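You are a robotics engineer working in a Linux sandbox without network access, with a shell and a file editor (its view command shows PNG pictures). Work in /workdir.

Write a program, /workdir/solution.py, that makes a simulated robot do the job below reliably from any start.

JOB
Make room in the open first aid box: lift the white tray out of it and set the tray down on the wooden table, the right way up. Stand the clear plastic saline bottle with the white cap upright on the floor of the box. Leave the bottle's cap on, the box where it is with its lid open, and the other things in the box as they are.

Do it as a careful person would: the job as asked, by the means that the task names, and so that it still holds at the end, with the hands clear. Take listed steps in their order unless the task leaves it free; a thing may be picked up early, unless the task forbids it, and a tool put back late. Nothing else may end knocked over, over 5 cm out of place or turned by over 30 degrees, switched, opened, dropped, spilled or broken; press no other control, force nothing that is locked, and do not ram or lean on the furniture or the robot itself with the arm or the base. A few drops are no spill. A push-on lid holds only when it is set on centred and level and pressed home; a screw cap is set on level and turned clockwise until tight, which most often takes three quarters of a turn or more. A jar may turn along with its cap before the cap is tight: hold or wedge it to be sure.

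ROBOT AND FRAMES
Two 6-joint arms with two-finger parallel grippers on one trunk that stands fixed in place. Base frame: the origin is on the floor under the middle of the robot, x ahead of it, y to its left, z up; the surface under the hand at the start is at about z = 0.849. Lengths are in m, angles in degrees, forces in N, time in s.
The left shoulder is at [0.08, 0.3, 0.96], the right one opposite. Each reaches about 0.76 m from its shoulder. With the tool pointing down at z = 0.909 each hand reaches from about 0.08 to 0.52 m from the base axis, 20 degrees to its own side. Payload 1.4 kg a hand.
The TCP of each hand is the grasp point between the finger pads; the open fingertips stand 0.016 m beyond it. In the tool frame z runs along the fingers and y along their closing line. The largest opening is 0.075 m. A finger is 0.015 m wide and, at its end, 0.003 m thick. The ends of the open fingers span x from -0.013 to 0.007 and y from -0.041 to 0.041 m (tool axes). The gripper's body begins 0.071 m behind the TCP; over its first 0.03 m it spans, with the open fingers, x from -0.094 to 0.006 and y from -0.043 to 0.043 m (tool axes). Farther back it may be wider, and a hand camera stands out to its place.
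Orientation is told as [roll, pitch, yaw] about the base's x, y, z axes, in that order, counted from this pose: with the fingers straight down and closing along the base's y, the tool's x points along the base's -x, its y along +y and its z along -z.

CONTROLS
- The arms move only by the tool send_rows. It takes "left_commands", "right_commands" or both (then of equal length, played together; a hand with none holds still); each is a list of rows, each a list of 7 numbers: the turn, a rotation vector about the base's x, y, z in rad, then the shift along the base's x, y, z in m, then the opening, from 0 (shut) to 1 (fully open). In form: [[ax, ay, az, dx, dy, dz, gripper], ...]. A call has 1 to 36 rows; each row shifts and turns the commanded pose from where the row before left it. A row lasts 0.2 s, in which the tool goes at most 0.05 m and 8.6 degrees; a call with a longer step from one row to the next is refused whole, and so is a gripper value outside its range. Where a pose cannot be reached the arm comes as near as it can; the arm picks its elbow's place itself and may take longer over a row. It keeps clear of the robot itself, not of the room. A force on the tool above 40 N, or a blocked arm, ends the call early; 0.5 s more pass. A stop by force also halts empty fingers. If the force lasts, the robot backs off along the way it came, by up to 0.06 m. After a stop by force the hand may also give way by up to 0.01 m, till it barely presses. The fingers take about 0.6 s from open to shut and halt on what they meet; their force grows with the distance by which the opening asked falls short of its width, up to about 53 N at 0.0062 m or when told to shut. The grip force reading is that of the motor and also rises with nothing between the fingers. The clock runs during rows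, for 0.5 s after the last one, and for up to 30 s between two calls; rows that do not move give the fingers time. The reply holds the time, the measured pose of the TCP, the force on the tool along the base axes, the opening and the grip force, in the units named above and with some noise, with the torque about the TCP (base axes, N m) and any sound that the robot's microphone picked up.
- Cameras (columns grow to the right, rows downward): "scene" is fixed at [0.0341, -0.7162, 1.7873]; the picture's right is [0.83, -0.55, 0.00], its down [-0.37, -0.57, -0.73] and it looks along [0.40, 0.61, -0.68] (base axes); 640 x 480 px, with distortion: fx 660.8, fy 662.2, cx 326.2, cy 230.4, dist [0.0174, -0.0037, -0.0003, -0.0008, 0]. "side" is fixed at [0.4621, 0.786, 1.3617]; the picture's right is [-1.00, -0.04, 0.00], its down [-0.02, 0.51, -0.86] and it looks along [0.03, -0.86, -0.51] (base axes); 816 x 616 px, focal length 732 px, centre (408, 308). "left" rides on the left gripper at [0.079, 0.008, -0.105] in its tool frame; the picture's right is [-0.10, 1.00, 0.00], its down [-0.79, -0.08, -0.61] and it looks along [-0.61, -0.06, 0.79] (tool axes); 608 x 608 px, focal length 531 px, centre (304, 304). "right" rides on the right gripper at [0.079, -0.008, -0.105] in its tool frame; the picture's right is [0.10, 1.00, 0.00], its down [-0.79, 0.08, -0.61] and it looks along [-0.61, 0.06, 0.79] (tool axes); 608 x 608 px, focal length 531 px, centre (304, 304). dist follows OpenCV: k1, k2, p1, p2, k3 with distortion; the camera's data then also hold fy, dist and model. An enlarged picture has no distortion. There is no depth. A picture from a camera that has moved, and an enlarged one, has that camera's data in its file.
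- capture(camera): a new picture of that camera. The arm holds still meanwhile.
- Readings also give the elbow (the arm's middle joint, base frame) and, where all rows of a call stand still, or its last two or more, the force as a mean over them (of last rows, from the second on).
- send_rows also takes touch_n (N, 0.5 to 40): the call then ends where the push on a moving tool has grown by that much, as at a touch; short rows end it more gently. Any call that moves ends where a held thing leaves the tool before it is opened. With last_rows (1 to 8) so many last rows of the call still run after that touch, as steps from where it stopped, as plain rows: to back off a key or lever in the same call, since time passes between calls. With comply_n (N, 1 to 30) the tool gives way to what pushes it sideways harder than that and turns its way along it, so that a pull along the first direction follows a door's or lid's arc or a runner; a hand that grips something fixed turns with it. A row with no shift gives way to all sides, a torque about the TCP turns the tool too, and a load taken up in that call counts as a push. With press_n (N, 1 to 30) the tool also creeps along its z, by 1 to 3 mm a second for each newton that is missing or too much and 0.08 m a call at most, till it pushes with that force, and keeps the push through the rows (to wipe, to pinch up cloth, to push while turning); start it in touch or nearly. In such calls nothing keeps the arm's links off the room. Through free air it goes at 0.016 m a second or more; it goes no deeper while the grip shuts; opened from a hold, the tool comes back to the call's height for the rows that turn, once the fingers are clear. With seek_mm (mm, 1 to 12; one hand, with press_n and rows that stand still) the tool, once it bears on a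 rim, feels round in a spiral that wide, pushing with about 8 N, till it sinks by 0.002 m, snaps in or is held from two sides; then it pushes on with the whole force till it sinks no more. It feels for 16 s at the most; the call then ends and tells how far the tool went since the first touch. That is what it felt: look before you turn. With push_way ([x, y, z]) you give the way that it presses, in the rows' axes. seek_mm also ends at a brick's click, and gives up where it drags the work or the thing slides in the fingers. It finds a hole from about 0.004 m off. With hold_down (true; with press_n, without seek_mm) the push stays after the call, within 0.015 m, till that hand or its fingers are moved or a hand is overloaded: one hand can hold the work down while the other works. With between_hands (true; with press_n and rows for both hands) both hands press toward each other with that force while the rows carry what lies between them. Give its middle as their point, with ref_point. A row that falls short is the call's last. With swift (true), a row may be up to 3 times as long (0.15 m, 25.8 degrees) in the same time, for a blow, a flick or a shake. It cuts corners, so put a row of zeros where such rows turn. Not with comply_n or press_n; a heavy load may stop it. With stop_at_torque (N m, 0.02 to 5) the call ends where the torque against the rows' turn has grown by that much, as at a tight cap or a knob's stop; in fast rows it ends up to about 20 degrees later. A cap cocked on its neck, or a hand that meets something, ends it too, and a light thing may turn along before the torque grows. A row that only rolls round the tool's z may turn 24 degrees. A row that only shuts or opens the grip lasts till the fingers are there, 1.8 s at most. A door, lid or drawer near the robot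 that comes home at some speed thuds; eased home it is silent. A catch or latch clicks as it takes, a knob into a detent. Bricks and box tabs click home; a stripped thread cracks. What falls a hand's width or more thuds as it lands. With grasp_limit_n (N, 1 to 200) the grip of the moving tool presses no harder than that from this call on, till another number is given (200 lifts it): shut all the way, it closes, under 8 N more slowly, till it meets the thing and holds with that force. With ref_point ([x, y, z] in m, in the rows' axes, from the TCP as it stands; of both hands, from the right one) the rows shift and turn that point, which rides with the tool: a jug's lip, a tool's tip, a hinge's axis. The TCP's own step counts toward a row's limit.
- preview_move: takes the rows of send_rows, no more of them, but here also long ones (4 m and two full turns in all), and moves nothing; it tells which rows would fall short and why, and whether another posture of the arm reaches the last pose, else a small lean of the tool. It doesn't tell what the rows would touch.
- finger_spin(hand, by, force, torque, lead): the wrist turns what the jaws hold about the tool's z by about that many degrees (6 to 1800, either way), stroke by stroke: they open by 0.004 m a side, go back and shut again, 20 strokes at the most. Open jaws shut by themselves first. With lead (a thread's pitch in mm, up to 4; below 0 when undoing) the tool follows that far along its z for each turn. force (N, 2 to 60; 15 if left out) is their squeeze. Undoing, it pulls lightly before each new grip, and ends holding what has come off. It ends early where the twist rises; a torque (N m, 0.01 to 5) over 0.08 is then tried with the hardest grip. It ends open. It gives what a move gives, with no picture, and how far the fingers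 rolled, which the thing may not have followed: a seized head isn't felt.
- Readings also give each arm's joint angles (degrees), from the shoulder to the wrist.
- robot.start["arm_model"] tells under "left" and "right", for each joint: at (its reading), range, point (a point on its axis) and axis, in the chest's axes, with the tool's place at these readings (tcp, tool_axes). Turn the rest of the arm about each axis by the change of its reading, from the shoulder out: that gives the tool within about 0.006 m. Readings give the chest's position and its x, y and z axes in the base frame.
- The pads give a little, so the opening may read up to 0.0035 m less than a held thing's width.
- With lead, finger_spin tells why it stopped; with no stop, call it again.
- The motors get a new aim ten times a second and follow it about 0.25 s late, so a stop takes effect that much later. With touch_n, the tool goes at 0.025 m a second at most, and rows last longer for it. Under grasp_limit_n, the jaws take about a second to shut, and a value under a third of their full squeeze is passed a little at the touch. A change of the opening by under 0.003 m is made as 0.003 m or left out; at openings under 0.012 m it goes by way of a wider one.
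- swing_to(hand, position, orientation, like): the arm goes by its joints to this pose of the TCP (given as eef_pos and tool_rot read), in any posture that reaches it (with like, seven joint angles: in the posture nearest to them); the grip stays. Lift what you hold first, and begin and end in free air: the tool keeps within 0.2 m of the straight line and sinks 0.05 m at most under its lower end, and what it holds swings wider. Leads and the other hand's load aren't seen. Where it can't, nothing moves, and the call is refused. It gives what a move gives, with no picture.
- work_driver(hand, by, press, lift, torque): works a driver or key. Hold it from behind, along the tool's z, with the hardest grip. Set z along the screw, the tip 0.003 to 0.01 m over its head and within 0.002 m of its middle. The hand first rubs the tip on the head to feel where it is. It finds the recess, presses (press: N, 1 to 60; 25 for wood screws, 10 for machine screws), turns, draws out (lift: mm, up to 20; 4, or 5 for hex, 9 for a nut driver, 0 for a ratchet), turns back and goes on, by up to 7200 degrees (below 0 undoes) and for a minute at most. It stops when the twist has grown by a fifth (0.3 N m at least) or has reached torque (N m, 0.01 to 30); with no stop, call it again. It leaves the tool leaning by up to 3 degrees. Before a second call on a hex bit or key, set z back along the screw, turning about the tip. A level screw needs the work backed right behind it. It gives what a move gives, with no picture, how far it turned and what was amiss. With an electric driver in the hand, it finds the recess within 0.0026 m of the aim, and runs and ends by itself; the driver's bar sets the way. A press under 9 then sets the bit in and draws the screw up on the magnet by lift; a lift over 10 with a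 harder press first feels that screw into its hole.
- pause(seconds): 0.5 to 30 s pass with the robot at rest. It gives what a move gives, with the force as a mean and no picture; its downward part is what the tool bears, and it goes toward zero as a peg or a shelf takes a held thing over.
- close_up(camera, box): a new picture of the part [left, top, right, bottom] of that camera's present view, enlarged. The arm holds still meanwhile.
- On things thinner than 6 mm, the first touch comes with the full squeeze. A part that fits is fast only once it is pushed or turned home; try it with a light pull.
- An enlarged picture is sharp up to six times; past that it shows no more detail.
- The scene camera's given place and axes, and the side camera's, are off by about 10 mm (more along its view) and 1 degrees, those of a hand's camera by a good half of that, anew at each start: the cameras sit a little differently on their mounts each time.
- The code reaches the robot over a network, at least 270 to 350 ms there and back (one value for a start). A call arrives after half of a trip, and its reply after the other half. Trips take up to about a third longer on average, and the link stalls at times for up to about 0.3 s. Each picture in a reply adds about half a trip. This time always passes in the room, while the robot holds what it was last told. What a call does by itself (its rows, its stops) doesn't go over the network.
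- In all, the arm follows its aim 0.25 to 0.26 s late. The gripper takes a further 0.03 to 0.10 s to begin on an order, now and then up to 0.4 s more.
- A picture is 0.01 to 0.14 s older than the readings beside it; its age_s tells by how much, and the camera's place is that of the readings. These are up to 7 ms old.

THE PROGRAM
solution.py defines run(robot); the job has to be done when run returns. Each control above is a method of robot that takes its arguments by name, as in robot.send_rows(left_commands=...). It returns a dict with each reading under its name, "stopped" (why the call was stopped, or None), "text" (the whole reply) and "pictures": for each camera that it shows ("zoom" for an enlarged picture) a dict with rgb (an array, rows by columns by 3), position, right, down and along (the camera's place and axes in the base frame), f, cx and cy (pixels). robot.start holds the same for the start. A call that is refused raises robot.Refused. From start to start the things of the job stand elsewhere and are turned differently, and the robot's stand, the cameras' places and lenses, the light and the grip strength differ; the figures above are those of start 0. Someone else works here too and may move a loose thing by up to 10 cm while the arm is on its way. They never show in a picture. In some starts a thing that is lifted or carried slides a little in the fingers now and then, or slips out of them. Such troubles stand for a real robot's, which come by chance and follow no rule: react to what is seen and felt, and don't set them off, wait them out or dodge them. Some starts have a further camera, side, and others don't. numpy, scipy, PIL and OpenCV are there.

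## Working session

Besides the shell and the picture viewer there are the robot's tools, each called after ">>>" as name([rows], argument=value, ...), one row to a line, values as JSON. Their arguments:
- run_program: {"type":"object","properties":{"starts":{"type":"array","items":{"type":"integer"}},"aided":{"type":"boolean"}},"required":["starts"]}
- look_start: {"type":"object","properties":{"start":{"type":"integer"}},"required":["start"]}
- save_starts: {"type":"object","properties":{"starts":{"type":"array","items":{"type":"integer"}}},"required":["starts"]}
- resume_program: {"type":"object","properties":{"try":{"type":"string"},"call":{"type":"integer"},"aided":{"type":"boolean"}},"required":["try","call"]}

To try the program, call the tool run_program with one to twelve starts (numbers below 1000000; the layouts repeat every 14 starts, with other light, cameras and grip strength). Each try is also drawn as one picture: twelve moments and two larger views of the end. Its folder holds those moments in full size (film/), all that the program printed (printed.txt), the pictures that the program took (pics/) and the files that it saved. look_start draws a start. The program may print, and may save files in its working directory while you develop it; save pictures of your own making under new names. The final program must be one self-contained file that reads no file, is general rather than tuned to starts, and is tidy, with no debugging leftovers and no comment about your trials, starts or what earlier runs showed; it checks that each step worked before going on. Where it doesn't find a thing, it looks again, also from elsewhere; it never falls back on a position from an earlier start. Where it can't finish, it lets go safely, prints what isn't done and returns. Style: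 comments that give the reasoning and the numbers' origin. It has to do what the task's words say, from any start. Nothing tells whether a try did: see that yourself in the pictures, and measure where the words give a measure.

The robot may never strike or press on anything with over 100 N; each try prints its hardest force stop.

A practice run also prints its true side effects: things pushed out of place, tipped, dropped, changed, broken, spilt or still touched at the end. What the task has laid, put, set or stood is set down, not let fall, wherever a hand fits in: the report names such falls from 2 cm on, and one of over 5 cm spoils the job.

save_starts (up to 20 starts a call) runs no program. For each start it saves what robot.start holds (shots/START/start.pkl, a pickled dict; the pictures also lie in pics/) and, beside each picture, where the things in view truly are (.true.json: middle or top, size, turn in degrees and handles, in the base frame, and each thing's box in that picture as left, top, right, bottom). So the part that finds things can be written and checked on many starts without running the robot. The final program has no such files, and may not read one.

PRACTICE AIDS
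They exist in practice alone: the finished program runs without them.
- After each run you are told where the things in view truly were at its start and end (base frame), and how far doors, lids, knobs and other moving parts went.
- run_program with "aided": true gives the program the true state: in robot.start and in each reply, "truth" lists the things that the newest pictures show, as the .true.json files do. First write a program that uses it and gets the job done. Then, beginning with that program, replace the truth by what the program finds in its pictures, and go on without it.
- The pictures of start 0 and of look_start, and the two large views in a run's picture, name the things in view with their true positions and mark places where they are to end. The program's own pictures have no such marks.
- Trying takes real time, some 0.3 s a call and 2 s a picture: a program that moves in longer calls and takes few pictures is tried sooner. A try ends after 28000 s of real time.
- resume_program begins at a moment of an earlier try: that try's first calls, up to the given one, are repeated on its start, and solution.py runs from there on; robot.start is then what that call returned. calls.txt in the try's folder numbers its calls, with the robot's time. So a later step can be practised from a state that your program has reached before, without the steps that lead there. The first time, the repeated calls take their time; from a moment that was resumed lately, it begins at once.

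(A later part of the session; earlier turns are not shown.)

>>> run_program(starts=[79,80,81,82,83,84,85,86,87,88,89,90])

```text
start 79: the program ran to its end; ended at 316 s after 144 calls; force stops 0; side effects: none; picture: runs/022_start79/film.png
truly, at the start (base frame, m): white tray middle [0.552, 0.311, 0.96], turned -90.0 degrees; wooden table top [0.693, -0.192, 0.852], turned -90.0 degrees; clear saline bottle middle [0.379, -0.021, 0.921], turned 143.0 degrees; green balm jar middle [0.518, 0.261, 0.88], turned -70.0 degrees; balm jar lid middle [0.518, 0.261, 0.902], turned -70.0 degrees; white tape cover middle [0.608, -0.173, 0.866], turned -70.0 degrees; tape spool middle [0.608, -0.173, 0.866], turned -70.0 degrees; first aid box middle [0.555, 0.246, 0.915], turned -90.0 degrees; dark green carton middle [0.58, 0.268, 0.886], turned -89.0 degrees; light blue carton middle [0.576, 0.224, 0.888], turned -89.0 degrees; gauze packet middle [0.685, -0.291, 0.857]; clear saline bottle cap middle [0.379, -0.021, 0.985], turned 143.0 degrees; bandage roll middle [0.702, -0.198, 0.864]; short bandage roll middle [0.747, -0.166, 0.865]; white tape cover middle [0.742, -0.125, 0.866], turned -140.0 degrees; tape spool middle [0.742, -0.125, 0.866], turned -140.0 degrees
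truly, at the end (base frame, m): white tray middle [0.533, -0.041, 0.868], turned -140.0 degrees; wooden table top [0.693, -0.192, 0.852], turned -90.0 degrees; clear saline bottle middle [0.546, 0.318, 0.924], turned -168.0 degrees; clear saline bottle cap middle [0.546, 0.318, 0.988], turned -168.0 degrees; balm jar lid middle [0.518, 0.261, 0.902], turned -70.0 degrees; green balm jar middle [0.518, 0.261, 0.88], turned -70.0 degrees; first aid box middle [0.555, 0.246, 0.915], turned -90.0 degrees; dark green carton middle [0.58, 0.268, 0.886], turned -89.0 degrees; light blue carton middle [0.576, 0.224, 0.888], turned -89.0 degrees; white tape cover middle [0.608, -0.173, 0.866], turned -70.0 degrees; tape spool middle [0.608, -0.173, 0.866], turned -70.0 degrees; first aid box lid middle [0.707, 0.246, 1.045], turned to 115.0 degrees (shut 0.0, open 115.0); red latch middle [0.714, 0.246, 1.134], turned to -20.0 degrees (shut 0.0, open 80.0)
truly, parts that move: first aid box lid turns from 0 (shut) to 115 (open) degrees: 115 at the start, 115 to 115 on the way, 115 at the end; red carrying handle turns from 0 (shut) to 90 (open) degrees: 0 at the start, 0 to 0.1 on the way, 0.1 at the end; red latch turns from 0 (shut) to 80 (open) degrees: -20 at the start, -20 to -20 on the way, -20 at the end
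Done: the tray is on the table and the bottle stands in the box.

start 80: the program ran to its end; ended at 302 s after 140 calls; force stops 0; side effects: none; picture: runs/022_start80/film.png
truly, at the start (base frame, m): white tray middle [0.51, 0.208, 0.963], turned -89.0 degrees; wooden table top [0.696, -0.111, 0.856], turned -89.0 degrees; clear saline bottle middle [0.485, -0.191, 0.925], turned 170.0 degrees; clear saline bottle cap middle [0.485, -0.191, 0.988], turned 170.0 degrees; green balm jar middle [0.478, 0.157, 0.884], turned -69.0 degrees; balm jar lid middle [0.478, 0.157, 0.906], turned -69.0 degrees; first aid box middle [0.515, 0.144, 0.918], turned -89.0 degrees; dark green carton middle [0.539, 0.166, 0.89], turned -88.0 degrees; light blue carton middle [0.537, 0.122, 0.892], turned -88.0 degrees; white tape cover middle [0.61, -0.094, 0.869], turned -69.0 degrees; tape spool middle [0.61, -0.094, 0.869], turned -69.0 degrees; gauze packet middle [0.69, -0.21, 0.861]; bandage roll middle [0.705, -0.117, 0.868]; short bandage roll middle [0.75, -0.084, 0.868]; red carrying handle middle [0.668, 0.146, 1.02], turned to 0.0 degrees (shut 0.0, open 90.0); first aid box lid middle [0.667, 0.147, 1.048], turned to 115.0 degrees (shut 0.0, open 115.0)
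truly, at the end (base frame, m): white tray middle [0.434, 0.377, 0.871], turned -160.0 degrees; wooden table top [0.696, -0.111, 0.856], turned -89.0 degrees; clear saline bottle middle [0.501, 0.215, 0.928], turned -151.0 degrees; clear saline bottle cap middle [0.501, 0.215, 0.991], turned -151.0 degrees; balm jar lid middle [0.478, 0.157, 0.906], turned -69.0 degrees; green balm jar middle [0.478, 0.157, 0.884], turned -69.0 degrees; first aid box middle [0.515, 0.144, 0.918], turned -89.0 degrees; dark green carton middle [0.539, 0.166, 0.89], turned -88.0 degrees; light blue carton middle [0.537, 0.122, 0.892], turned -88.0 degrees; first aid box lid middle [0.667, 0.147, 1.048], turned to 115.0 degrees (shut 0.0, open 115.0)
truly, parts that move: red carrying handle turns from 0 (shut) to 90 (open) degrees: 0 at the start, 0 to 0.1 on the way, 0.1 at the end; first aid box lid turns from 0 (shut) to 115 (open) degrees: 115 at the start, 115 to 115 on the way, 115 at the end; red latch turns from 0 (shut) to 80 (open) degrees: -20 at the start, -20 to -20 on the way, -20 at the end
Done: the tray is on the table and the bottle stands in the box.

start 81: the program ran to its end; ended at 316 s after 142 calls; force stops 0; side effects: none; picture: runs/022_start81/film.png
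truly, at the start (base frame, m): white tray middle [0.482, 0.169, 0.961], turned -87.0 degrees; wooden table top [0.684, -0.144, 0.854], turned -87.0 degrees; clear saline bottle middle [0.392, -0.172, 0.923], turned -57.0 degrees; first aid box top [0.485, 0.104, 0.857], turned -87.0 degrees; clear saline bottle cap middle [0.392, -0.172, 0.986], turned -57.0 degrees; green balm jar middle [0.451, 0.117, 0.882], turned -67.0 degrees; balm jar lid middle [0.451, 0.117, 0.904], turned -67.0 degrees; dark green carton middle [0.512, 0.127, 0.888], turned -86.0 degrees; first aid box middle [0.489, 0.105, 0.916], turned -87.0 degrees; light blue carton middle [0.511, 0.083, 0.89], turned -86.0 degrees; white tape cover middle [0.598, -0.13, 0.867], turned -67.0 degrees; tape spool middle [0.598, -0.13, 0.867], turned -67.0 degrees; gauze packet middle [0.681, -0.243, 0.859]; bandage roll middle [0.693, -0.15, 0.866]; red carrying handle middle [0.642, 0.112, 1.018], turned to 0.0 degrees (shut 0.0, open 90.0); first aid box lid middle [0.641, 0.113, 1.046], turned to 115.0 degrees (shut 0.0, open 115.0)
truly, at the end (base frame, m): white tray middle [0.409, 0.341, 0.869], turned -170.0 degrees; wooden table top [0.684, -0.144, 0.854], turned -87.0 degrees; clear saline bottle middle [0.479, 0.177, 0.926], turned -19.0 degrees; first aid box top [0.486, 0.104, 0.857], turned -87.0 degrees; clear saline bottle cap middle [0.479, 0.177, 0.989], turned -19.0 degrees; balm jar lid middle [0.451, 0.117, 0.904], turned -67.0 degrees; green balm jar middle [0.451, 0.117, 0.882], turned -67.0 degrees; first aid box middle [0.489, 0.105, 0.916], turned -87.0 degrees; dark green carton middle [0.512, 0.127, 0.888], turned -86.0 degrees; light blue carton middle [0.511, 0.083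, 0.89], turned -86.0 degrees; first aid box lid middle [0.641, 0.113, 1.046], turned to 115.0 degrees (shut 0.0, open 115.0); red latch middle [0.647, 0.113, 1.135], turned to -20.0 degrees (shut 0.0, open 80.0); red carrying handle middle [0.642, 0.113, 1.018], turned to 0.1 degrees (shut 0.0, open 90.0); white tape cover middle [0.598, -0.13, 0.867], turned -67.0 degrees; tape spool middle [0.598, -0.13, 0.867], turned -67.0 degrees
truly, parts that move: red carrying handle turns from 0 (shut) to 90 (open) degrees: 0 at the start, 0 to 0.1 on the way, 0.1 at the end; first aid box lid turns from 0 (shut) to 115 (open) degrees: 115 at the start, 115 to 115 on the way, 115 at the end; red latch turns from 0 (shut) to 80 (open) degrees: -20 at the start, -20 to -20 on the way, -20 at the end
Done: the tray is on the table and the bottle stands in the box.

start 82: the program ran to its end; ended at 339 s after 147 calls; force stops 0; side effects: none; picture: runs/022_start82/film.png
truly, at the start (base frame, m): white tray middle [0.502, 0.095, 0.951], turned -96.0 degrees; wooden table top [0.715, -0.252, 0.843], turned -96.0 degrees; clear saline bottle middle [0.435, -0.258, 0.912], turned 173.0 degrees; clear saline bottle cap middle [0.435, -0.258, 0.976], turned 173.0 degrees; balm jar lid middle [0.464, 0.048, 0.893], turned -76.0 degrees; green balm jar middle [0.464, 0.048, 0.871], turned -76.0 degrees; dark green carton middle [0.526, 0.049, 0.877], turned -95.0 degrees; first aid box middle [0.499, 0.03, 0.906], turned -96.0 degrees; light blue carton middle [0.518, 0.005, 0.879], turned -95.0 degrees; white tape cover middle [0.632, -0.224, 0.857], turned -76.0 degrees; tape spool middle [0.632, -0.224, 0.857], turned -76.0 degrees; gauze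 packet middle [0.697, -0.349, 0.848]; red carrying handle middle [0.652, 0.014, 1.008], turned to 0.0 degrees (shut 0.0, open 90.0); first aid box lid middle [0.651, 0.015, 1.036], turned to 115.0 degrees (shut 0.0, open 115.0); bandage roll middle [0.723, -0.259, 0.856]
truly, at the end (base frame, m): white tray middle [0.666, 0.255, 0.859], turned -130.0 degrees; wooden table top [0.715, -0.252, 0.843], turned -96.0 degrees; clear saline bottle middle [0.499, 0.105, 0.915], turned -171.0 degrees; clear saline bottle cap middle [0.499, 0.105, 0.979], turned -171.0 degrees; balm jar lid middle [0.464, 0.048, 0.893], turned -76.0 degrees; green balm jar middle [0.464, 0.048, 0.871], turned -76.0 degrees; first aid box middle [0.499, 0.03, 0.906], turned -96.0 degrees; dark green carton middle [0.526, 0.049, 0.877], turned -95.0 degrees
truly, parts that move: red carrying handle turns from 0 (shut) to 90 (open) degrees: 0 at the start, 0 to 0.1 on the way, 0.1 at the end; first aid box lid turns from 0 (shut) to 115 (open) degrees: 115 at the start, 115 to 115 on the way, 115 at the end; red latch turns from 0 (shut) to 80 (open) degrees: -20 at the start, -20 to -20 on the way, -20 at the end
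Done: the tray is on the table and the bottle stands in the box.

start 83: the program ran to its end; ended at 420 s after 176 calls; force stops 0; side effects: none; picture: runs/022_start83/film.png
truly, at the start (base frame, m): white tray middle [0.574, 0.209, 0.959], turned -95.0 degrees; wooden table top [0.672, -0.258, 0.851], turned -95.0 degrees; clear saline bottle middle [0.359, -0.054, 0.92], turned -29.0 degrees; first aid box top [0.568, 0.145, 0.854], turned -95.0 degrees; green balm jar middle [0.536, 0.163, 0.879], turned -75.0 degrees; balm jar lid middle [0.536, 0.163, 0.901], turned -75.0 degrees; white tape cover middle [0.589, -0.231, 0.865], turned -75.0 degrees; tape spool middle [0.589, -0.231, 0.865], turned -75.0 degrees; first aid box middle [0.571, 0.145, 0.914], turned -95.0 degrees; dark green carton middle [0.598, 0.164, 0.885], turned -94.0 degrees; light blue carton middle [0.59, 0.12, 0.887], turned -94.0 degrees; gauze packet middle [0.654, -0.355, 0.856]; clear saline bottle cap middle [0.359, -0.054, 0.984], turned -29.0 degrees; bandage roll middle [0.68, -0.265, 0.864]; short bandage roll middle [0.728, -0.237, 0.864]; white tape cover middle [0.727, -0.195, 0.865], turned -145.0 degrees
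truly, at the end (base frame, m): white tray middle [0.538, -0.104, 0.867], turned -149.0 degrees; wooden table top [0.672, -0.258, 0.851], turned -95.0 degrees; clear saline bottle middle [0.568, 0.218, 0.923], turned 16.0 degrees; first aid box top [0.568, 0.145, 0.854], turned -95.0 degrees; clear saline bottle cap middle [0.568, 0.218, 0.987], turned 16.0 degrees; balm jar lid middle [0.536, 0.163, 0.901], turned -75.0 degrees; green balm jar middle [0.536, 0.163, 0.879], turned -75.0 degrees; first aid box middle [0.571, 0.145, 0.914], turned -95.0 degrees; white tape cover middle [0.589, -0.231, 0.865], turned -75.0 degrees; tape spool middle [0.589, -0.231, 0.865], turned -75.0 degrees; dark green carton middle [0.598, 0.164, 0.885], turned -94.0 degrees; light blue carton middle [0.59, 0.12, 0.887], turned -94.0 degrees
truly, parts that move: first aid box lid turns from 0 (shut) to 115 (open) degrees: 115 at the start, 115 to 115 on the way, 115 at the end; red carrying handle turns from 0 (shut) to 90 (open) degrees: 0 at the start, 0 to 0.1 on the way, 0.1 at the end; red latch turns from 0 (shut) to 80 (open) degrees: -20 at the start, -20 to -20 on the way, -20 at the end
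Trouble: stopped in row 10 (left hand): the held thing left the tool; the commanded pose is now the measured one.
Done: the tray is on the table and the bottle stands in the box.

start 84: the program ran to its end; ended at 310 s after 144 calls; force stops 0; side effects: none; picture: runs/022_start84/film.png
truly, at the start (base frame, m): white tray middle [0.567, 0.308, 0.954], turned -87.0 degrees; wooden table top [0.73, -0.15, 0.846], turned -87.0 degrees; clear saline bottle middle [0.564, -0.026, 0.915], turned -137.0 degrees; first aid box top [0.57, 0.243, 0.849], turned -87.0 degrees; balm jar lid middle [0.536, 0.256, 0.896], turned -67.0 degrees; green balm jar middle [0.536, 0.256, 0.874], turned -67.0 degrees; first aid box middle [0.573, 0.243, 0.909], turned -87.0 degrees; dark green carton middle [0.597, 0.266, 0.88], turned -86.0 degrees; white tape cover middle [0.644, -0.135, 0.86], turned -67.0 degrees; tape spool middle [0.644, -0.135, 0.86], turned -67.0 degrees; light blue carton middle [0.595, 0.222, 0.882], turned -86.0 degrees; gauze packet middle [0.727, -0.249, 0.851]; clear saline bottle cap middle [0.564, -0.026, 0.979], turned -137.0 degrees; bandage roll middle [0.739, -0.156, 0.858]; short bandage roll middle [0.783, -0.121, 0.859]; white tape cover middle [0.776, -0.08, 0.86], turned -137.0 degrees
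truly, at the end (base frame, m): white tray middle [0.496, -0.125, 0.862], turned -140.0 degrees; wooden table top [0.73, -0.15, 0.846], turned -87.0 degrees; clear saline bottle middle [0.568, 0.316, 0.918], turned -101.0 degrees; first aid box top [0.57, 0.243, 0.849], turned -87.0 degrees; clear saline bottle cap middle [0.568, 0.316, 0.982], turned -101.0 degrees; balm jar lid middle [0.536, 0.256, 0.896], turned -67.0 degrees; green balm jar middle [0.536, 0.256, 0.874], turned -67.0 degrees; first aid box middle [0.573, 0.243, 0.909], turned -87.0 degrees; dark green carton middle [0.597, 0.266, 0.88], turned -86.0 degrees; light blue carton middle [0.596, 0.222, 0.882], turned -86.0 degrees
truly, parts that move: first aid box lid turns from 0 (shut) to 115 (open) degrees: 115 at the start, 115 to 115 on the way, 115 at the end; red carrying handle turns from 0 (shut) to 90 (open) degrees: 0 at the start, 0 to 0.2 on the way, 0.2 at the end; red latch turns from 0 (shut) to 80 (open) degrees: -20 at the start, -20 to -20 on the way, -20 at the end
Done: the tray is on the table and the bottle stands in the box.

start 85: the program ran to its end; ended at 424 s after 186 calls; force stops 0; side effects: aid tray was dropped, not set down; white tray was let fall 9 cm into its place; picture: runs/022_start85/film.png
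truly, at the start (base frame, m): white tray middle [0.546, 0.069, 0.959], turned -93.0 degrees; wooden table top [0.674, -0.227, 0.851], turned -93.0 degrees; clear saline bottle middle [0.353, -0.207, 0.92], turned -159.0 degrees; first aid box top [0.543, 0.004, 0.854], turned -93.0 degrees; clear saline bottle cap middle [0.353, -0.207, 0.984], turned -159.0 degrees; white tape cover middle [0.59, -0.204, 0.865], turned -73.0 degrees; tape spool middle [0.59, -0.204, 0.865], turned -73.0 degrees; gauze packet middle [0.662, -0.325, 0.856]; bandage roll middle [0.683, -0.233, 0.863]; green balm jar middle [0.51, 0.02, 0.879], turned -73.0 degrees; balm jar lid middle [0.51, 0.02, 0.901], turned -73.0 degrees; light blue carton middle [0.567, -0.02, 0.887], turned -92.0 degrees; dark green carton middle [0.572, 0.024, 0.885], turned -92.0 degrees; first aid box middle [0.547, 0.004, 0.914], turned -93.0 degrees; short bandage roll middle [0.73, -0.202, 0.864]; white tape cover middle [0.727, -0.161, 0.865], turned -143.0 degrees
truly, at the end (base frame, m): white tray middle [0.553, 0.255, 0.867], turned -90.0 degrees; wooden table top [0.674, -0.227, 0.851], turned -93.0 degrees; clear saline bottle middle [0.545, 0.075, 0.923], turned -124.0 degrees; first aid box top [0.543, 0.004, 0.854], turned -93.0 degrees; clear saline bottle cap middle [0.545, 0.075, 0.987], turned -124.0 degrees; white tape cover middle [0.59, -0.204, 0.865], turned -73.0 degrees; tape spool middle [0.59, -0.204, 0.865], turned -73.0 degrees; balm jar lid middle [0.511, 0.02, 0.901], turned -73.0 degrees; green balm jar middle [0.511, 0.02, 0.879], turned -73.0 degrees
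truly, parts that move: red latch turns from 0 (shut) to 80 (open) degrees: -20 at the start, -20 to -20 on the way, -20 at the end; first aid box lid turns from 0 (shut) to 115 (open) degrees: 115 at the start, 115 to 115 on the way, 115 at the end; red carrying handle turns from 0 (shut) to 90 (open) degrees: 0 at the start, 0 to 0.1 on the way, 0.1 at the end
Trouble: stopped in row 16 (left hand): the held thing left the tool; the commanded pose is now the measured one.
Done: the tray is on the table and the bottle stands in the box.

start 86: the program ran to its end; ended at 297 s after 135 calls; force stops 0; side effects: none; picture: runs/022_start86/film.png
truly, at the start (base frame, m): white tray middle [0.482, 0.227, 0.948], turned -89.0 degrees; wooden table top [0.728, -0.092, 0.84], turned -89.0 degrees; clear saline bottle middle [0.408, -0.022, 0.909], turned 164.0 degrees; first aid box top [0.483, 0.162, 0.843], turned -89.0 degrees; balm jar lid middle [0.449, 0.176, 0.89], turned -69.0 degrees; green balm jar middle [0.449, 0.176, 0.868], turned -69.0 degrees; dark green carton middle [0.511, 0.184, 0.874], turned -88.0 degrees; first aid box middle [0.486, 0.162, 0.903], turned -89.0 degrees; clear saline bottle cap middle [0.408, -0.022, 0.973], turned 164.0 degrees; light blue carton middle [0.508, 0.14, 0.876], turned -88.0 degrees; white tape cover middle [0.643, -0.074, 0.854], turned -69.0 degrees; tape spool middle [0.643, -0.074, 0.854], turned -69.0 degrees; gauze packet middle [0.722, -0.19, 0.845]; red carrying handle middle [0.64, 0.165, 1.005], turned to 0.0 degrees (shut 0.0, open 90.0); first aid box lid middle [0.639, 0.165, 1.033], turned to 115.0 degrees (shut 0.0, open 115.0); bandage roll middle [0.737, -0.098, 0.853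]
truly, at the end (base frame, m): white tray middle [0.455, 0.409, 0.856], turned -169.0 degrees; wooden table top [0.728, -0.092, 0.84], turned -89.0 degrees; clear saline bottle middle [0.475, 0.235, 0.912], turned -163.0 degrees; first aid box top [0.483, 0.162, 0.843], turned -89.0 degrees; clear saline bottle cap middle [0.475, 0.235, 0.976], turned -163.0 degrees; balm jar lid middle [0.449, 0.176, 0.89], turned -69.0 degrees; green balm jar middle [0.449, 0.176, 0.868], turned -69.0 degrees; first aid box middle [0.486, 0.162, 0.903], turned -89.0 degrees; dark green carton middle [0.511, 0.184, 0.874], turned -88.0 degrees; light blue carton middle [0.508, 0.14, 0.876], turned -88.0 degrees; first aid box lid middle [0.639, 0.165, 1.033], turned to 115.0 degrees (shut 0.0, open 115.0); red latch middle [0.645, 0.165, 1.122], turned to -20.0 degrees (shut 0.0, open 80.0); red carrying handle middle [0.64, 0.165, 1.005], turned to 0.1 degrees (shut 0.0, open 90.0)
truly, parts that move: red carrying handle turns from 0 (shut) to 90 (open) degrees: 0 at the start, 0 to 0.1 on the way, 0.1 at the end; first aid box lid turns from 0 (shut) to 115 (open) degrees: 115 at the start, 115 to 115 on the way, 115 at the end; red latch turns from 0 (shut) to 80 (open) degrees: -20 at the start, -20 to -20 on the way, -20 at the end
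Done: the tray is on the table and the bottle stands in the box.

start 87: the program ran to its end; ended at 294 s after 140 calls; force stops 0; side effects: none; picture: runs/022_start87/film.png
truly, at the start (base frame, m): white tray middle [0.552, 0.187, 0.948], turned -95.0 degrees; wooden table top [0.653, -0.254, 0.841], turned -95.0 degrees; clear saline bottle middle [0.489, -0.222, 0.91], turned -78.0 degrees; first aid box top [0.546, 0.123, 0.844], turned -95.0 degrees; clear saline bottle cap middle [0.489, -0.222, 0.973], turned -78.0 degrees; green balm jar middle [0.514, 0.14, 0.869], turned -75.0 degrees; white tape cover middle [0.57, -0.227, 0.854], turned -75.0 degrees; tape spool middle [0.57, -0.227, 0.854], turned -75.0 degrees; first aid box middle [0.55, 0.122, 0.903], turned -95.0 degrees; dark green carton middle [0.576, 0.142, 0.875], turned -94.0 degrees; light blue carton middle [0.569, 0.098, 0.877], turned -94.0 degrees; gauze packet middle [0.636, -0.351, 0.846]; bandage roll middle [0.662, -0.261, 0.853]; short bandage roll middle [0.71, -0.233, 0.853]; white tape cover middle [0.709, -0.191, 0.854], turned -145.0 degrees; tape spool middle [0.709, -0.191, 0.854], turned -145.0 degrees
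truly, at the end (base frame, m): white tray middle [0.431, -0.092, 0.856], turned -110.0 degrees; wooden table top [0.653, -0.254, 0.841], turned -95.0 degrees; clear saline bottle middle [0.547, 0.193, 0.913], turned -40.0 degrees; first aid box top [0.546, 0.123, 0.844], turned -95.0 degrees; clear saline bottle cap middle [0.547, 0.193, 0.976], turned -40.0 degrees; balm jar lid middle [0.514, 0.14, 0.891], turned -75.0 degrees; green balm jar middle [0.514, 0.14, 0.869], turned -75.0 degrees; first aid box middle [0.55, 0.123, 0.903], turned -95.0 degrees; white tape cover middle [0.57, -0.227, 0.854], turned -75.0 degrees; tape spool middle [0.57, -0.227, 0.854], turned -75.0 degrees; dark green carton middle [0.576, 0.142, 0.875], turned -94.0 degrees; light blue carton middle [0.569, 0.098, 0.877], turned -94.0 degrees
truly, parts that move: first aid box lid turns from 0 (shut) to 115 (open) degrees: 115 at the start, 115 to 115 on the way, 115 at the end; red carrying handle turns from 0 (shut) to 90 (open) degrees: 0 at the start, 0 to 0.2 on the way, 0.2 at the end; red latch turns from 0 (shut) to 80 (open) degrees: -20 at the start, -20 to -20 on the way, -20 at the end
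Done: the tray is on the table and the bottle stands in the box.

start 88: the program ran to its end; ended at 325 s after 148 calls; force stops 0; side effects: none; picture: runs/022_start88/film.png
truly, at the start (base frame, m): white tray middle [0.544, 0.188, 0.966], turned -83.0 degrees; wooden table top [0.736, -0.245, 0.859], turned -83.0 degrees; clear saline bottle middle [0.508, -0.185, 0.928], turned -155.0 degrees; first aid box top [0.551, 0.124, 0.862], turned -83.0 degrees; clear saline bottle cap middle [0.508, -0.185, 0.991], turned -155.0 degrees; white tape cover middle [0.649, -0.236, 0.872], turned -63.0 degrees; tape spool middle [0.649, -0.236, 0.872], turned -63.0 degrees; green balm jar middle [0.516, 0.135, 0.887], turned -63.0 degrees; balm jar lid middle [0.516, 0.135, 0.909], turned -63.0 degrees; first aid box middle [0.554, 0.124, 0.922], turned -83.0 degrees; dark green carton middle [0.577, 0.149, 0.893], turned -82.0 degrees; light blue carton middle [0.578, 0.104, 0.895], turned -82.0 degrees; gauze packet middle [0.739, -0.344, 0.864]; bandage roll middle [0.746, -0.25, 0.871]; short bandage roll middle [0.787, -0.212, 0.871]; white tape cover middle [0.777, -0.172, 0.872], turned -133.0 degrees
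truly, at the end (base frame, m): white tray middle [0.542, -0.301, 0.874], turned -91.0 degrees; wooden table top [0.736, -0.245, 0.859], turned -83.0 degrees; clear saline bottle middle [0.542, 0.196, 0.931], turned -119.0 degrees; first aid box top [0.552, 0.125, 0.862], turned -83.0 degrees; clear saline bottle cap middle [0.542, 0.196, 0.994], turned -119.0 degrees; balm jar lid middle [0.517, 0.135, 0.909], turned -63.0 degrees; green balm jar middle [0.517, 0.135, 0.887], turned -63.0 degrees; first aid box middle [0.555, 0.125, 0.922], turned -83.0 degrees; dark green carton middle [0.577, 0.149, 0.893], turned -82.0 degrees; light blue carton middle [0.579, 0.105, 0.895], turned -82.0 degrees
truly, parts that move: first aid box lid turns from 0 (shut) to 115 (open) degrees: 115 at the start, 115 to 115 on the way, 115 at the end; red carrying handle turns from 0 (shut) to 90 (open) degrees: 0 at the start, 0 to 0.1 on the way, 0.1 at the end; red latch turns from 0 (shut) to 80 (open) degrees: -20 at the start, -20 to -20 on the way, -20 at the end
Done: the tray is on the table and the bottle stands in the box.

start 89: the program ran to its end; ended at 327 s after 143 calls; force stops 0; side effects: none; picture: runs/022_start89/film.png
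truly, at the start (base frame, m): white tray middle [0.466, 0.105, 0.957], turned -93.0 degrees; wooden table top [0.712, -0.233, 0.85], turned -93.0 degrees; clear saline bottle middle [0.424, -0.17, 0.919], turned 157.0 degrees; first aid box top [0.462, 0.041, 0.853], turned -93.0 degrees; clear saline bottle cap middle [0.424, -0.17, 0.982], turned 157.0 degrees; green balm jar middle [0.429, 0.057, 0.878], turned -73.0 degrees; balm jar lid middle [0.429, 0.057, 0.9], turned -73.0 degrees; white tape cover middle [0.628, -0.209, 0.863], turned -73.0 degrees; tape spool middle [0.628, -0.209, 0.863], turned -73.0 degrees; dark green carton middle [0.491, 0.06, 0.884], turned -92.0 degrees; first aid box middle [0.465, 0.04, 0.912], turned -93.0 degrees; light blue carton middle [0.485, 0.017, 0.886], turned -92.0 degrees; gauze packet middle [0.698, -0.33, 0.855]; bandage roll middle [0.721, -0.239, 0.862]; red carrying handle middle [0.618, 0.032, 1.014], turned to 0.0 degrees (shut 0.0, open 90.0); first aid box lid middle [0.617, 0.032, 1.042], turned to 115.0 degrees (shut 0.0, open 115.0)
truly, at the end (base frame, m): white tray middle [0.558, 0.276, 0.865], turned 180.0 degrees; wooden table top [0.712, -0.233, 0.85], turned -93.0 degrees; clear saline bottle middle [0.463, 0.111, 0.922], turned -176.0 degrees; first aid box top [0.462, 0.041, 0.853], turned -93.0 degrees; clear saline bottle cap middle [0.463, 0.111, 0.985], turned -176.0 degrees; balm jar lid middle [0.429, 0.057, 0.9], turned -73.0 degrees; green balm jar middle [0.429, 0.057, 0.878], turned -73.0 degrees; first aid box middle [0.465, 0.04, 0.912], turned -93.0 degrees; dark green carton middle [0.491, 0.06, 0.884], turned -92.0 degrees; light blue carton middle [0.485, 0.017, 0.886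], turned -92.0 degrees; white tape cover middle [0.628, -0.209, 0.863], turned -73.0 degrees; tape spool middle [0.628, -0.209, 0.863], turned -73.0 degrees; first aid box lid middle [0.617, 0.032, 1.042], turned to 115.0 degrees (shut 0.0, open 115.0)
truly, parts that move: red carrying handle turns from 0 (shut) to 90 (open) degrees: 0 at the start, 0 to 0.1 on the way, 0.1 at the end; first aid box lid turns from 0 (shut) to 115 (open) degrees: 115 at the start, 115 to 115 on the way, 115 at the end; red latch turns from 0 (shut) to 80 (open) degrees: -20 at the start, -20 to -20 on the way, -20 at the end
Done: the tray is on the table and the bottle stands in the box.

start 90: the program ran to its end; ended at 295 s after 140 calls; force stops 0; side effects: none; picture: runs/022_start90/film.png
truly, at the start (base frame, m): white tray middle [0.608, 0.163, 0.956], turned -90.0 degrees; wooden table top [0.7, -0.161, 0.848], turned -90.0 degrees; clear saline bottle middle [0.462, -0.062, 0.917], turned -35.0 degrees; balm jar lid middle [0.575, 0.112, 0.898], turned -70.0 degrees; green balm jar middle [0.575, 0.112, 0.876], turned -70.0 degrees; clear saline bottle cap middle [0.462, -0.062, 0.981], turned -35.0 degrees; white tape cover middle [0.615, -0.142, 0.862], turned -70.0 degrees; tape spool middle [0.615, -0.142, 0.862], turned -70.0 degrees; first aid box middle [0.611, 0.098, 0.911], turned -90.0 degrees; gauze packet middle [0.692, -0.259, 0.853]; dark green carton middle [0.636, 0.119, 0.882], turned -89.0 degrees; light blue carton middle [0.633, 0.075, 0.884], turned -89.0 degrees; bandage roll middle [0.709, -0.167, 0.861]; short bandage roll middle [0.755, -0.134, 0.861]; white tape cover middle [0.75, -0.093, 0.862], turned -140.0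 degrees; tape spool middle [0.75, -0.093, 0.862], turned -140.0 degrees
truly, at the end (base frame, m): white tray middle [0.554, 0.344, 0.864], turned -100.0 degrees; wooden table top [0.7, -0.161, 0.848], turned -90.0 degrees; clear saline bottle middle [0.606, 0.17, 0.92], turned -6.0 degrees; first aid box top [0.608, 0.098, 0.851], turned -90.0 degrees; clear saline bottle cap middle [0.606, 0.17, 0.984], turned -6.0 degrees; balm jar lid middle [0.575, 0.113, 0.898], turned -70.0 degrees; green balm jar middle [0.575, 0.113, 0.876], turned -70.0 degrees
truly, parts that move: first aid box lid turns from 0 (shut) to 115 (open) degrees: 115 at the start, 115 to 115 on the way, 115 at the end; red carrying handle turns from 0 (shut) to 90 (open) degrees: 0 at the start, 0 to 0.2 on the way, 0.2 at the end; red latch turns from 0 (shut) to 80 (open) degrees: -20 at the start, -20 to -20 on the way, -20 at the end
Done: the tray is on the table and the bottle stands in the box.
```

View /workdir/runs/022_start85/film.png

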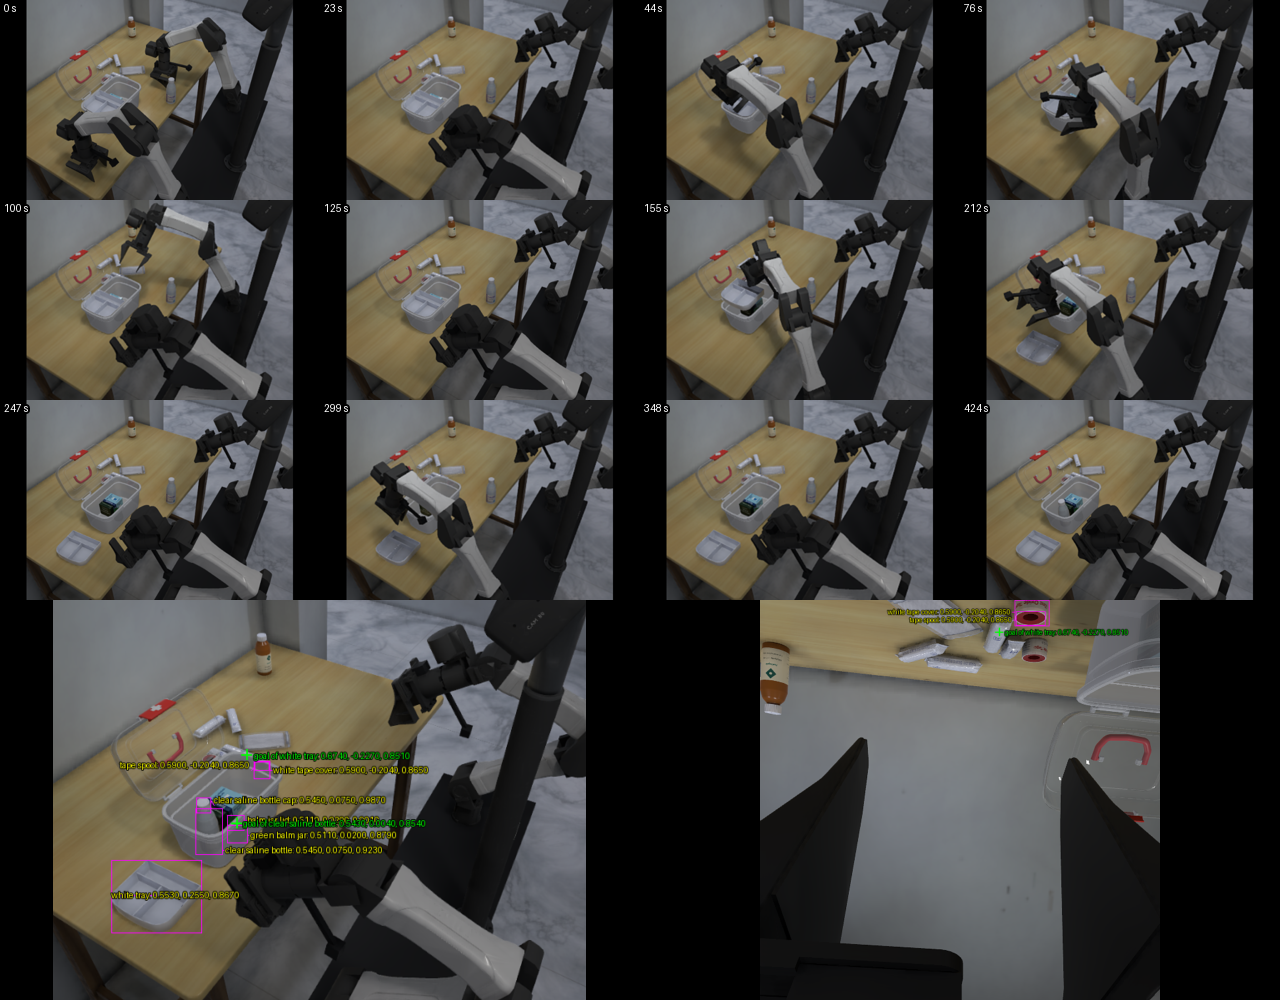

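```bash
cd /workdir/runs/022_start85 && ls . pics | head -150; cat printed.txt; cut -c1-220 calls.txt | sed -n 1,140p
```

```text
.:
calls.txt
film
film.png
pics
printed.txt
solution.py

pics:
000_left.json
000_left.png
000_right.json
000_right.png
000_scene.json
000_scene.png
000_side.json
000_side.png
007_scene.json
007_scene.png
008_zoom.json
008_zoom.png
010_zoom.json
010_zoom.png
011_zoom.json
011_zoom.png
012_zoom.json
012_zoom.png
014_zoom.json
014_zoom.png
015_scene.json
015_scene.png
016_zoom.json
016_zoom.png
017_zoom.json
017_zoom.png
020_left.json
020_left.png
023_left.json
023_left.png
026_left.json
026_left.png
030_left.json
030_left.png
033_left.json
033_left.png
037_left.json
037_left.png
042_right.json
042_right.png
045_right.json
045_right.png
048_right.json
048_right.png
050_right.json
050_right.png
053_scene.json
053_scene.png
054_side.json
054_side.png
058_left.json
058_left.png
062_left.json
062_left.png
066_left.json
066_left.png
067_zoom.json
067_zoom.png
068_zoom.json
068_zoom.png
072_left.json
072_left.png
073_zoom.json
073_zoom.png
074_zoom.json
074_zoom.png
080_zoom.json
080_zoom.png
081_zoom.json
081_zoom.png
085_left.json
085_left.png
086_zoom.json
086_zoom.png
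087_zoom.json
087_zoom.png
090_left.json
090_left.png
092_zoom.json
092_zoom.png
093_zoom.json
093_zoom.png
096_left.json
096_left.png
098_left.json
098_left.png
100_left.json
100_left.png
102_left.json
102_left.png
106_right.json
106_right.png
108_right.json
108_right.png
111_scene.json
111_scene.png
112_side.json
112_side.png
115_left.json
115_left.png
117_left.json
117_left.png
120_left.json
120_left.png
123_left.json
123_left.png
124_zoom.json
124_zoom.png
125_zoom.json
125_zoom.png
127_left.json
127_left.png
128_zoom.json
128_zoom.png
129_zoom.json
129_zoom.png
130_zoom.json
130_zoom.png
132_zoom.json
132_zoom.png
133_zoom.json
133_zoom.png
134_zoom.json
134_zoom.png
135_scene.json
135_scene.png
136_side.json
136_side.png
138_left.json
138_left.png
139_zoom.json
139_zoom.png
140_zoom.json
140_zoom.png
142_left.json
142_left.png
143_zoom.json
143_zoom.png
144_zoom.json
144_zoom.png
150_zoom.json
Trouble: stopped in row 16 (left hand): the held thing left the tool; the commanded pose is now the measured one.
Done: the tray is on the table and the bottle stands in the box.
1 4.9 s send_rows
2 9.0 s send_rows
3 12.3 s send_rows
4 15.6 s send_rows
5 15.9 s capture
6 23.4 s close_up
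7 24.5 s close_up
8 25.8 s close_up
9 31.3 s close_up
10 32.5 s close_up
11 33.7 s capture
12 36.4 s close_up
13 37.5 s close_up
14 44.3 s send_rows
15 44.6 s capture
16 51.8 s send_rows
17 52.1 s capture
18 60.3 s send_rows
19 60.6 s capture
20 69.2 s send_rows
21 73.2 s send_rows
22 73.5 s capture
23 75.7 s send_rows
24 76.0 s capture
25 84.5 s send_rows
26 87.5 s send_rows
27 87.8 s capture
28 93.9 s send_rows
29 99.7 s send_rows
30 100.0 s capture
31 106.9 s send_rows
32 107.2 s capture
33 114.5 s send_rows
34 114.8 s capture
35 117.2 s send_rows
36 117.5 s capture
37 124.4 s send_rows
38 124.7 s capture
39 125.2 s capture
40 130.8 s send_rows
41 135.5 s send_rows
42 135.8 s capture
43 138.7 s send_rows
44 140.1 s send_rows
45 141.5 s send_rows
46 141.8 s capture
47 144.6 s send_rows
48 146.1 s send_rows
49 146.4 s capture
50 146.9 s close_up
51 148.0 s close_up
52 151.0 s send_rows
53 154.8 s send_rows
54 155.1 s capture
55 155.6 s close_up
56 156.1 s close_up
57 161.5 s send_rows
58 163.3 s send_rows
59 165.8 s send_rows
60 169.5 s send_rows
61 169.8 s close_up
62 170.9 s close_up
63 177.8 s send_rows
64 179.8 s send_rows
65 180.1 s capture
66 181.1 s close_up
67 181.6 s close_up
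68 197.5 s send_rows
69 197.8 s capture
70 203.6 s send_rows
71 203.9 s close_up
72 205.0 s close_up
73 212.4 s send_rows
74 212.7 s capture
75 215.2 s send_rows
76 215.5 s capture
77 218.2 s send_rows
78 218.5 s capture
79 221.7 s send_rows
80 222.0 s capture
81 230.1 s send_rows
82 237.1 s send_rows
83 237.4 s capture
84 239.8 s send_rows
85 240.2 s capture
86 247.1 s send_rows
87 247.5 s capture
88 248.0 s capture
89 252.1 s send_rows
90 255.9 s send_rows
91 256.2 s capture
92 259.0 s send_rows
93 259.4 s capture
94 262.3 s send_rows
95 262.6 s capture
96 266.7 s send_rows
97 270.5 s send_rows
98 270.8 s capture
99 271.3 s close_up
100 271.8 s close_up
101 274.7 s send_rows
102 275.0 s capture
103 275.5 s close_up
104 275.9 s close_up
105 277.3 s close_up
106 278.3 s close_up
107 279.4 s close_up
108 280.4 s close_up
109 281.7 s capture
110 282.2 s capture
111 285.4 s send_rows
112 285.7 s capture
113 286.2 s close_up
114 286.8 s close_up
115 291.1 s send_rows
116 291.4 s capture
117 291.9 s close_up
118 292.4 s close_up
119 295.2 s send_rows
120 299.3 s send_rows
121 301.9 s send_rows
122 305.6 s send_rows
123 305.9 s close_up
124 306.9 s close_up
125 308.2 s close_up
126 309.4 s close_up
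127 309.9 s close_up
128 310.9 s close_up
129 312.2 s capture
130 312.7 s capture
131 319.3 s send_rows
132 321.4 s send_rows
133 321.6 s capture
134 328.7 s send_rows
135 336.4 s send_rows
136 336.7 s capture
137 345.0 s send_rows
138 348.0 s send_rows
139 353.6 s send_rows
140 353.9 s capture
```

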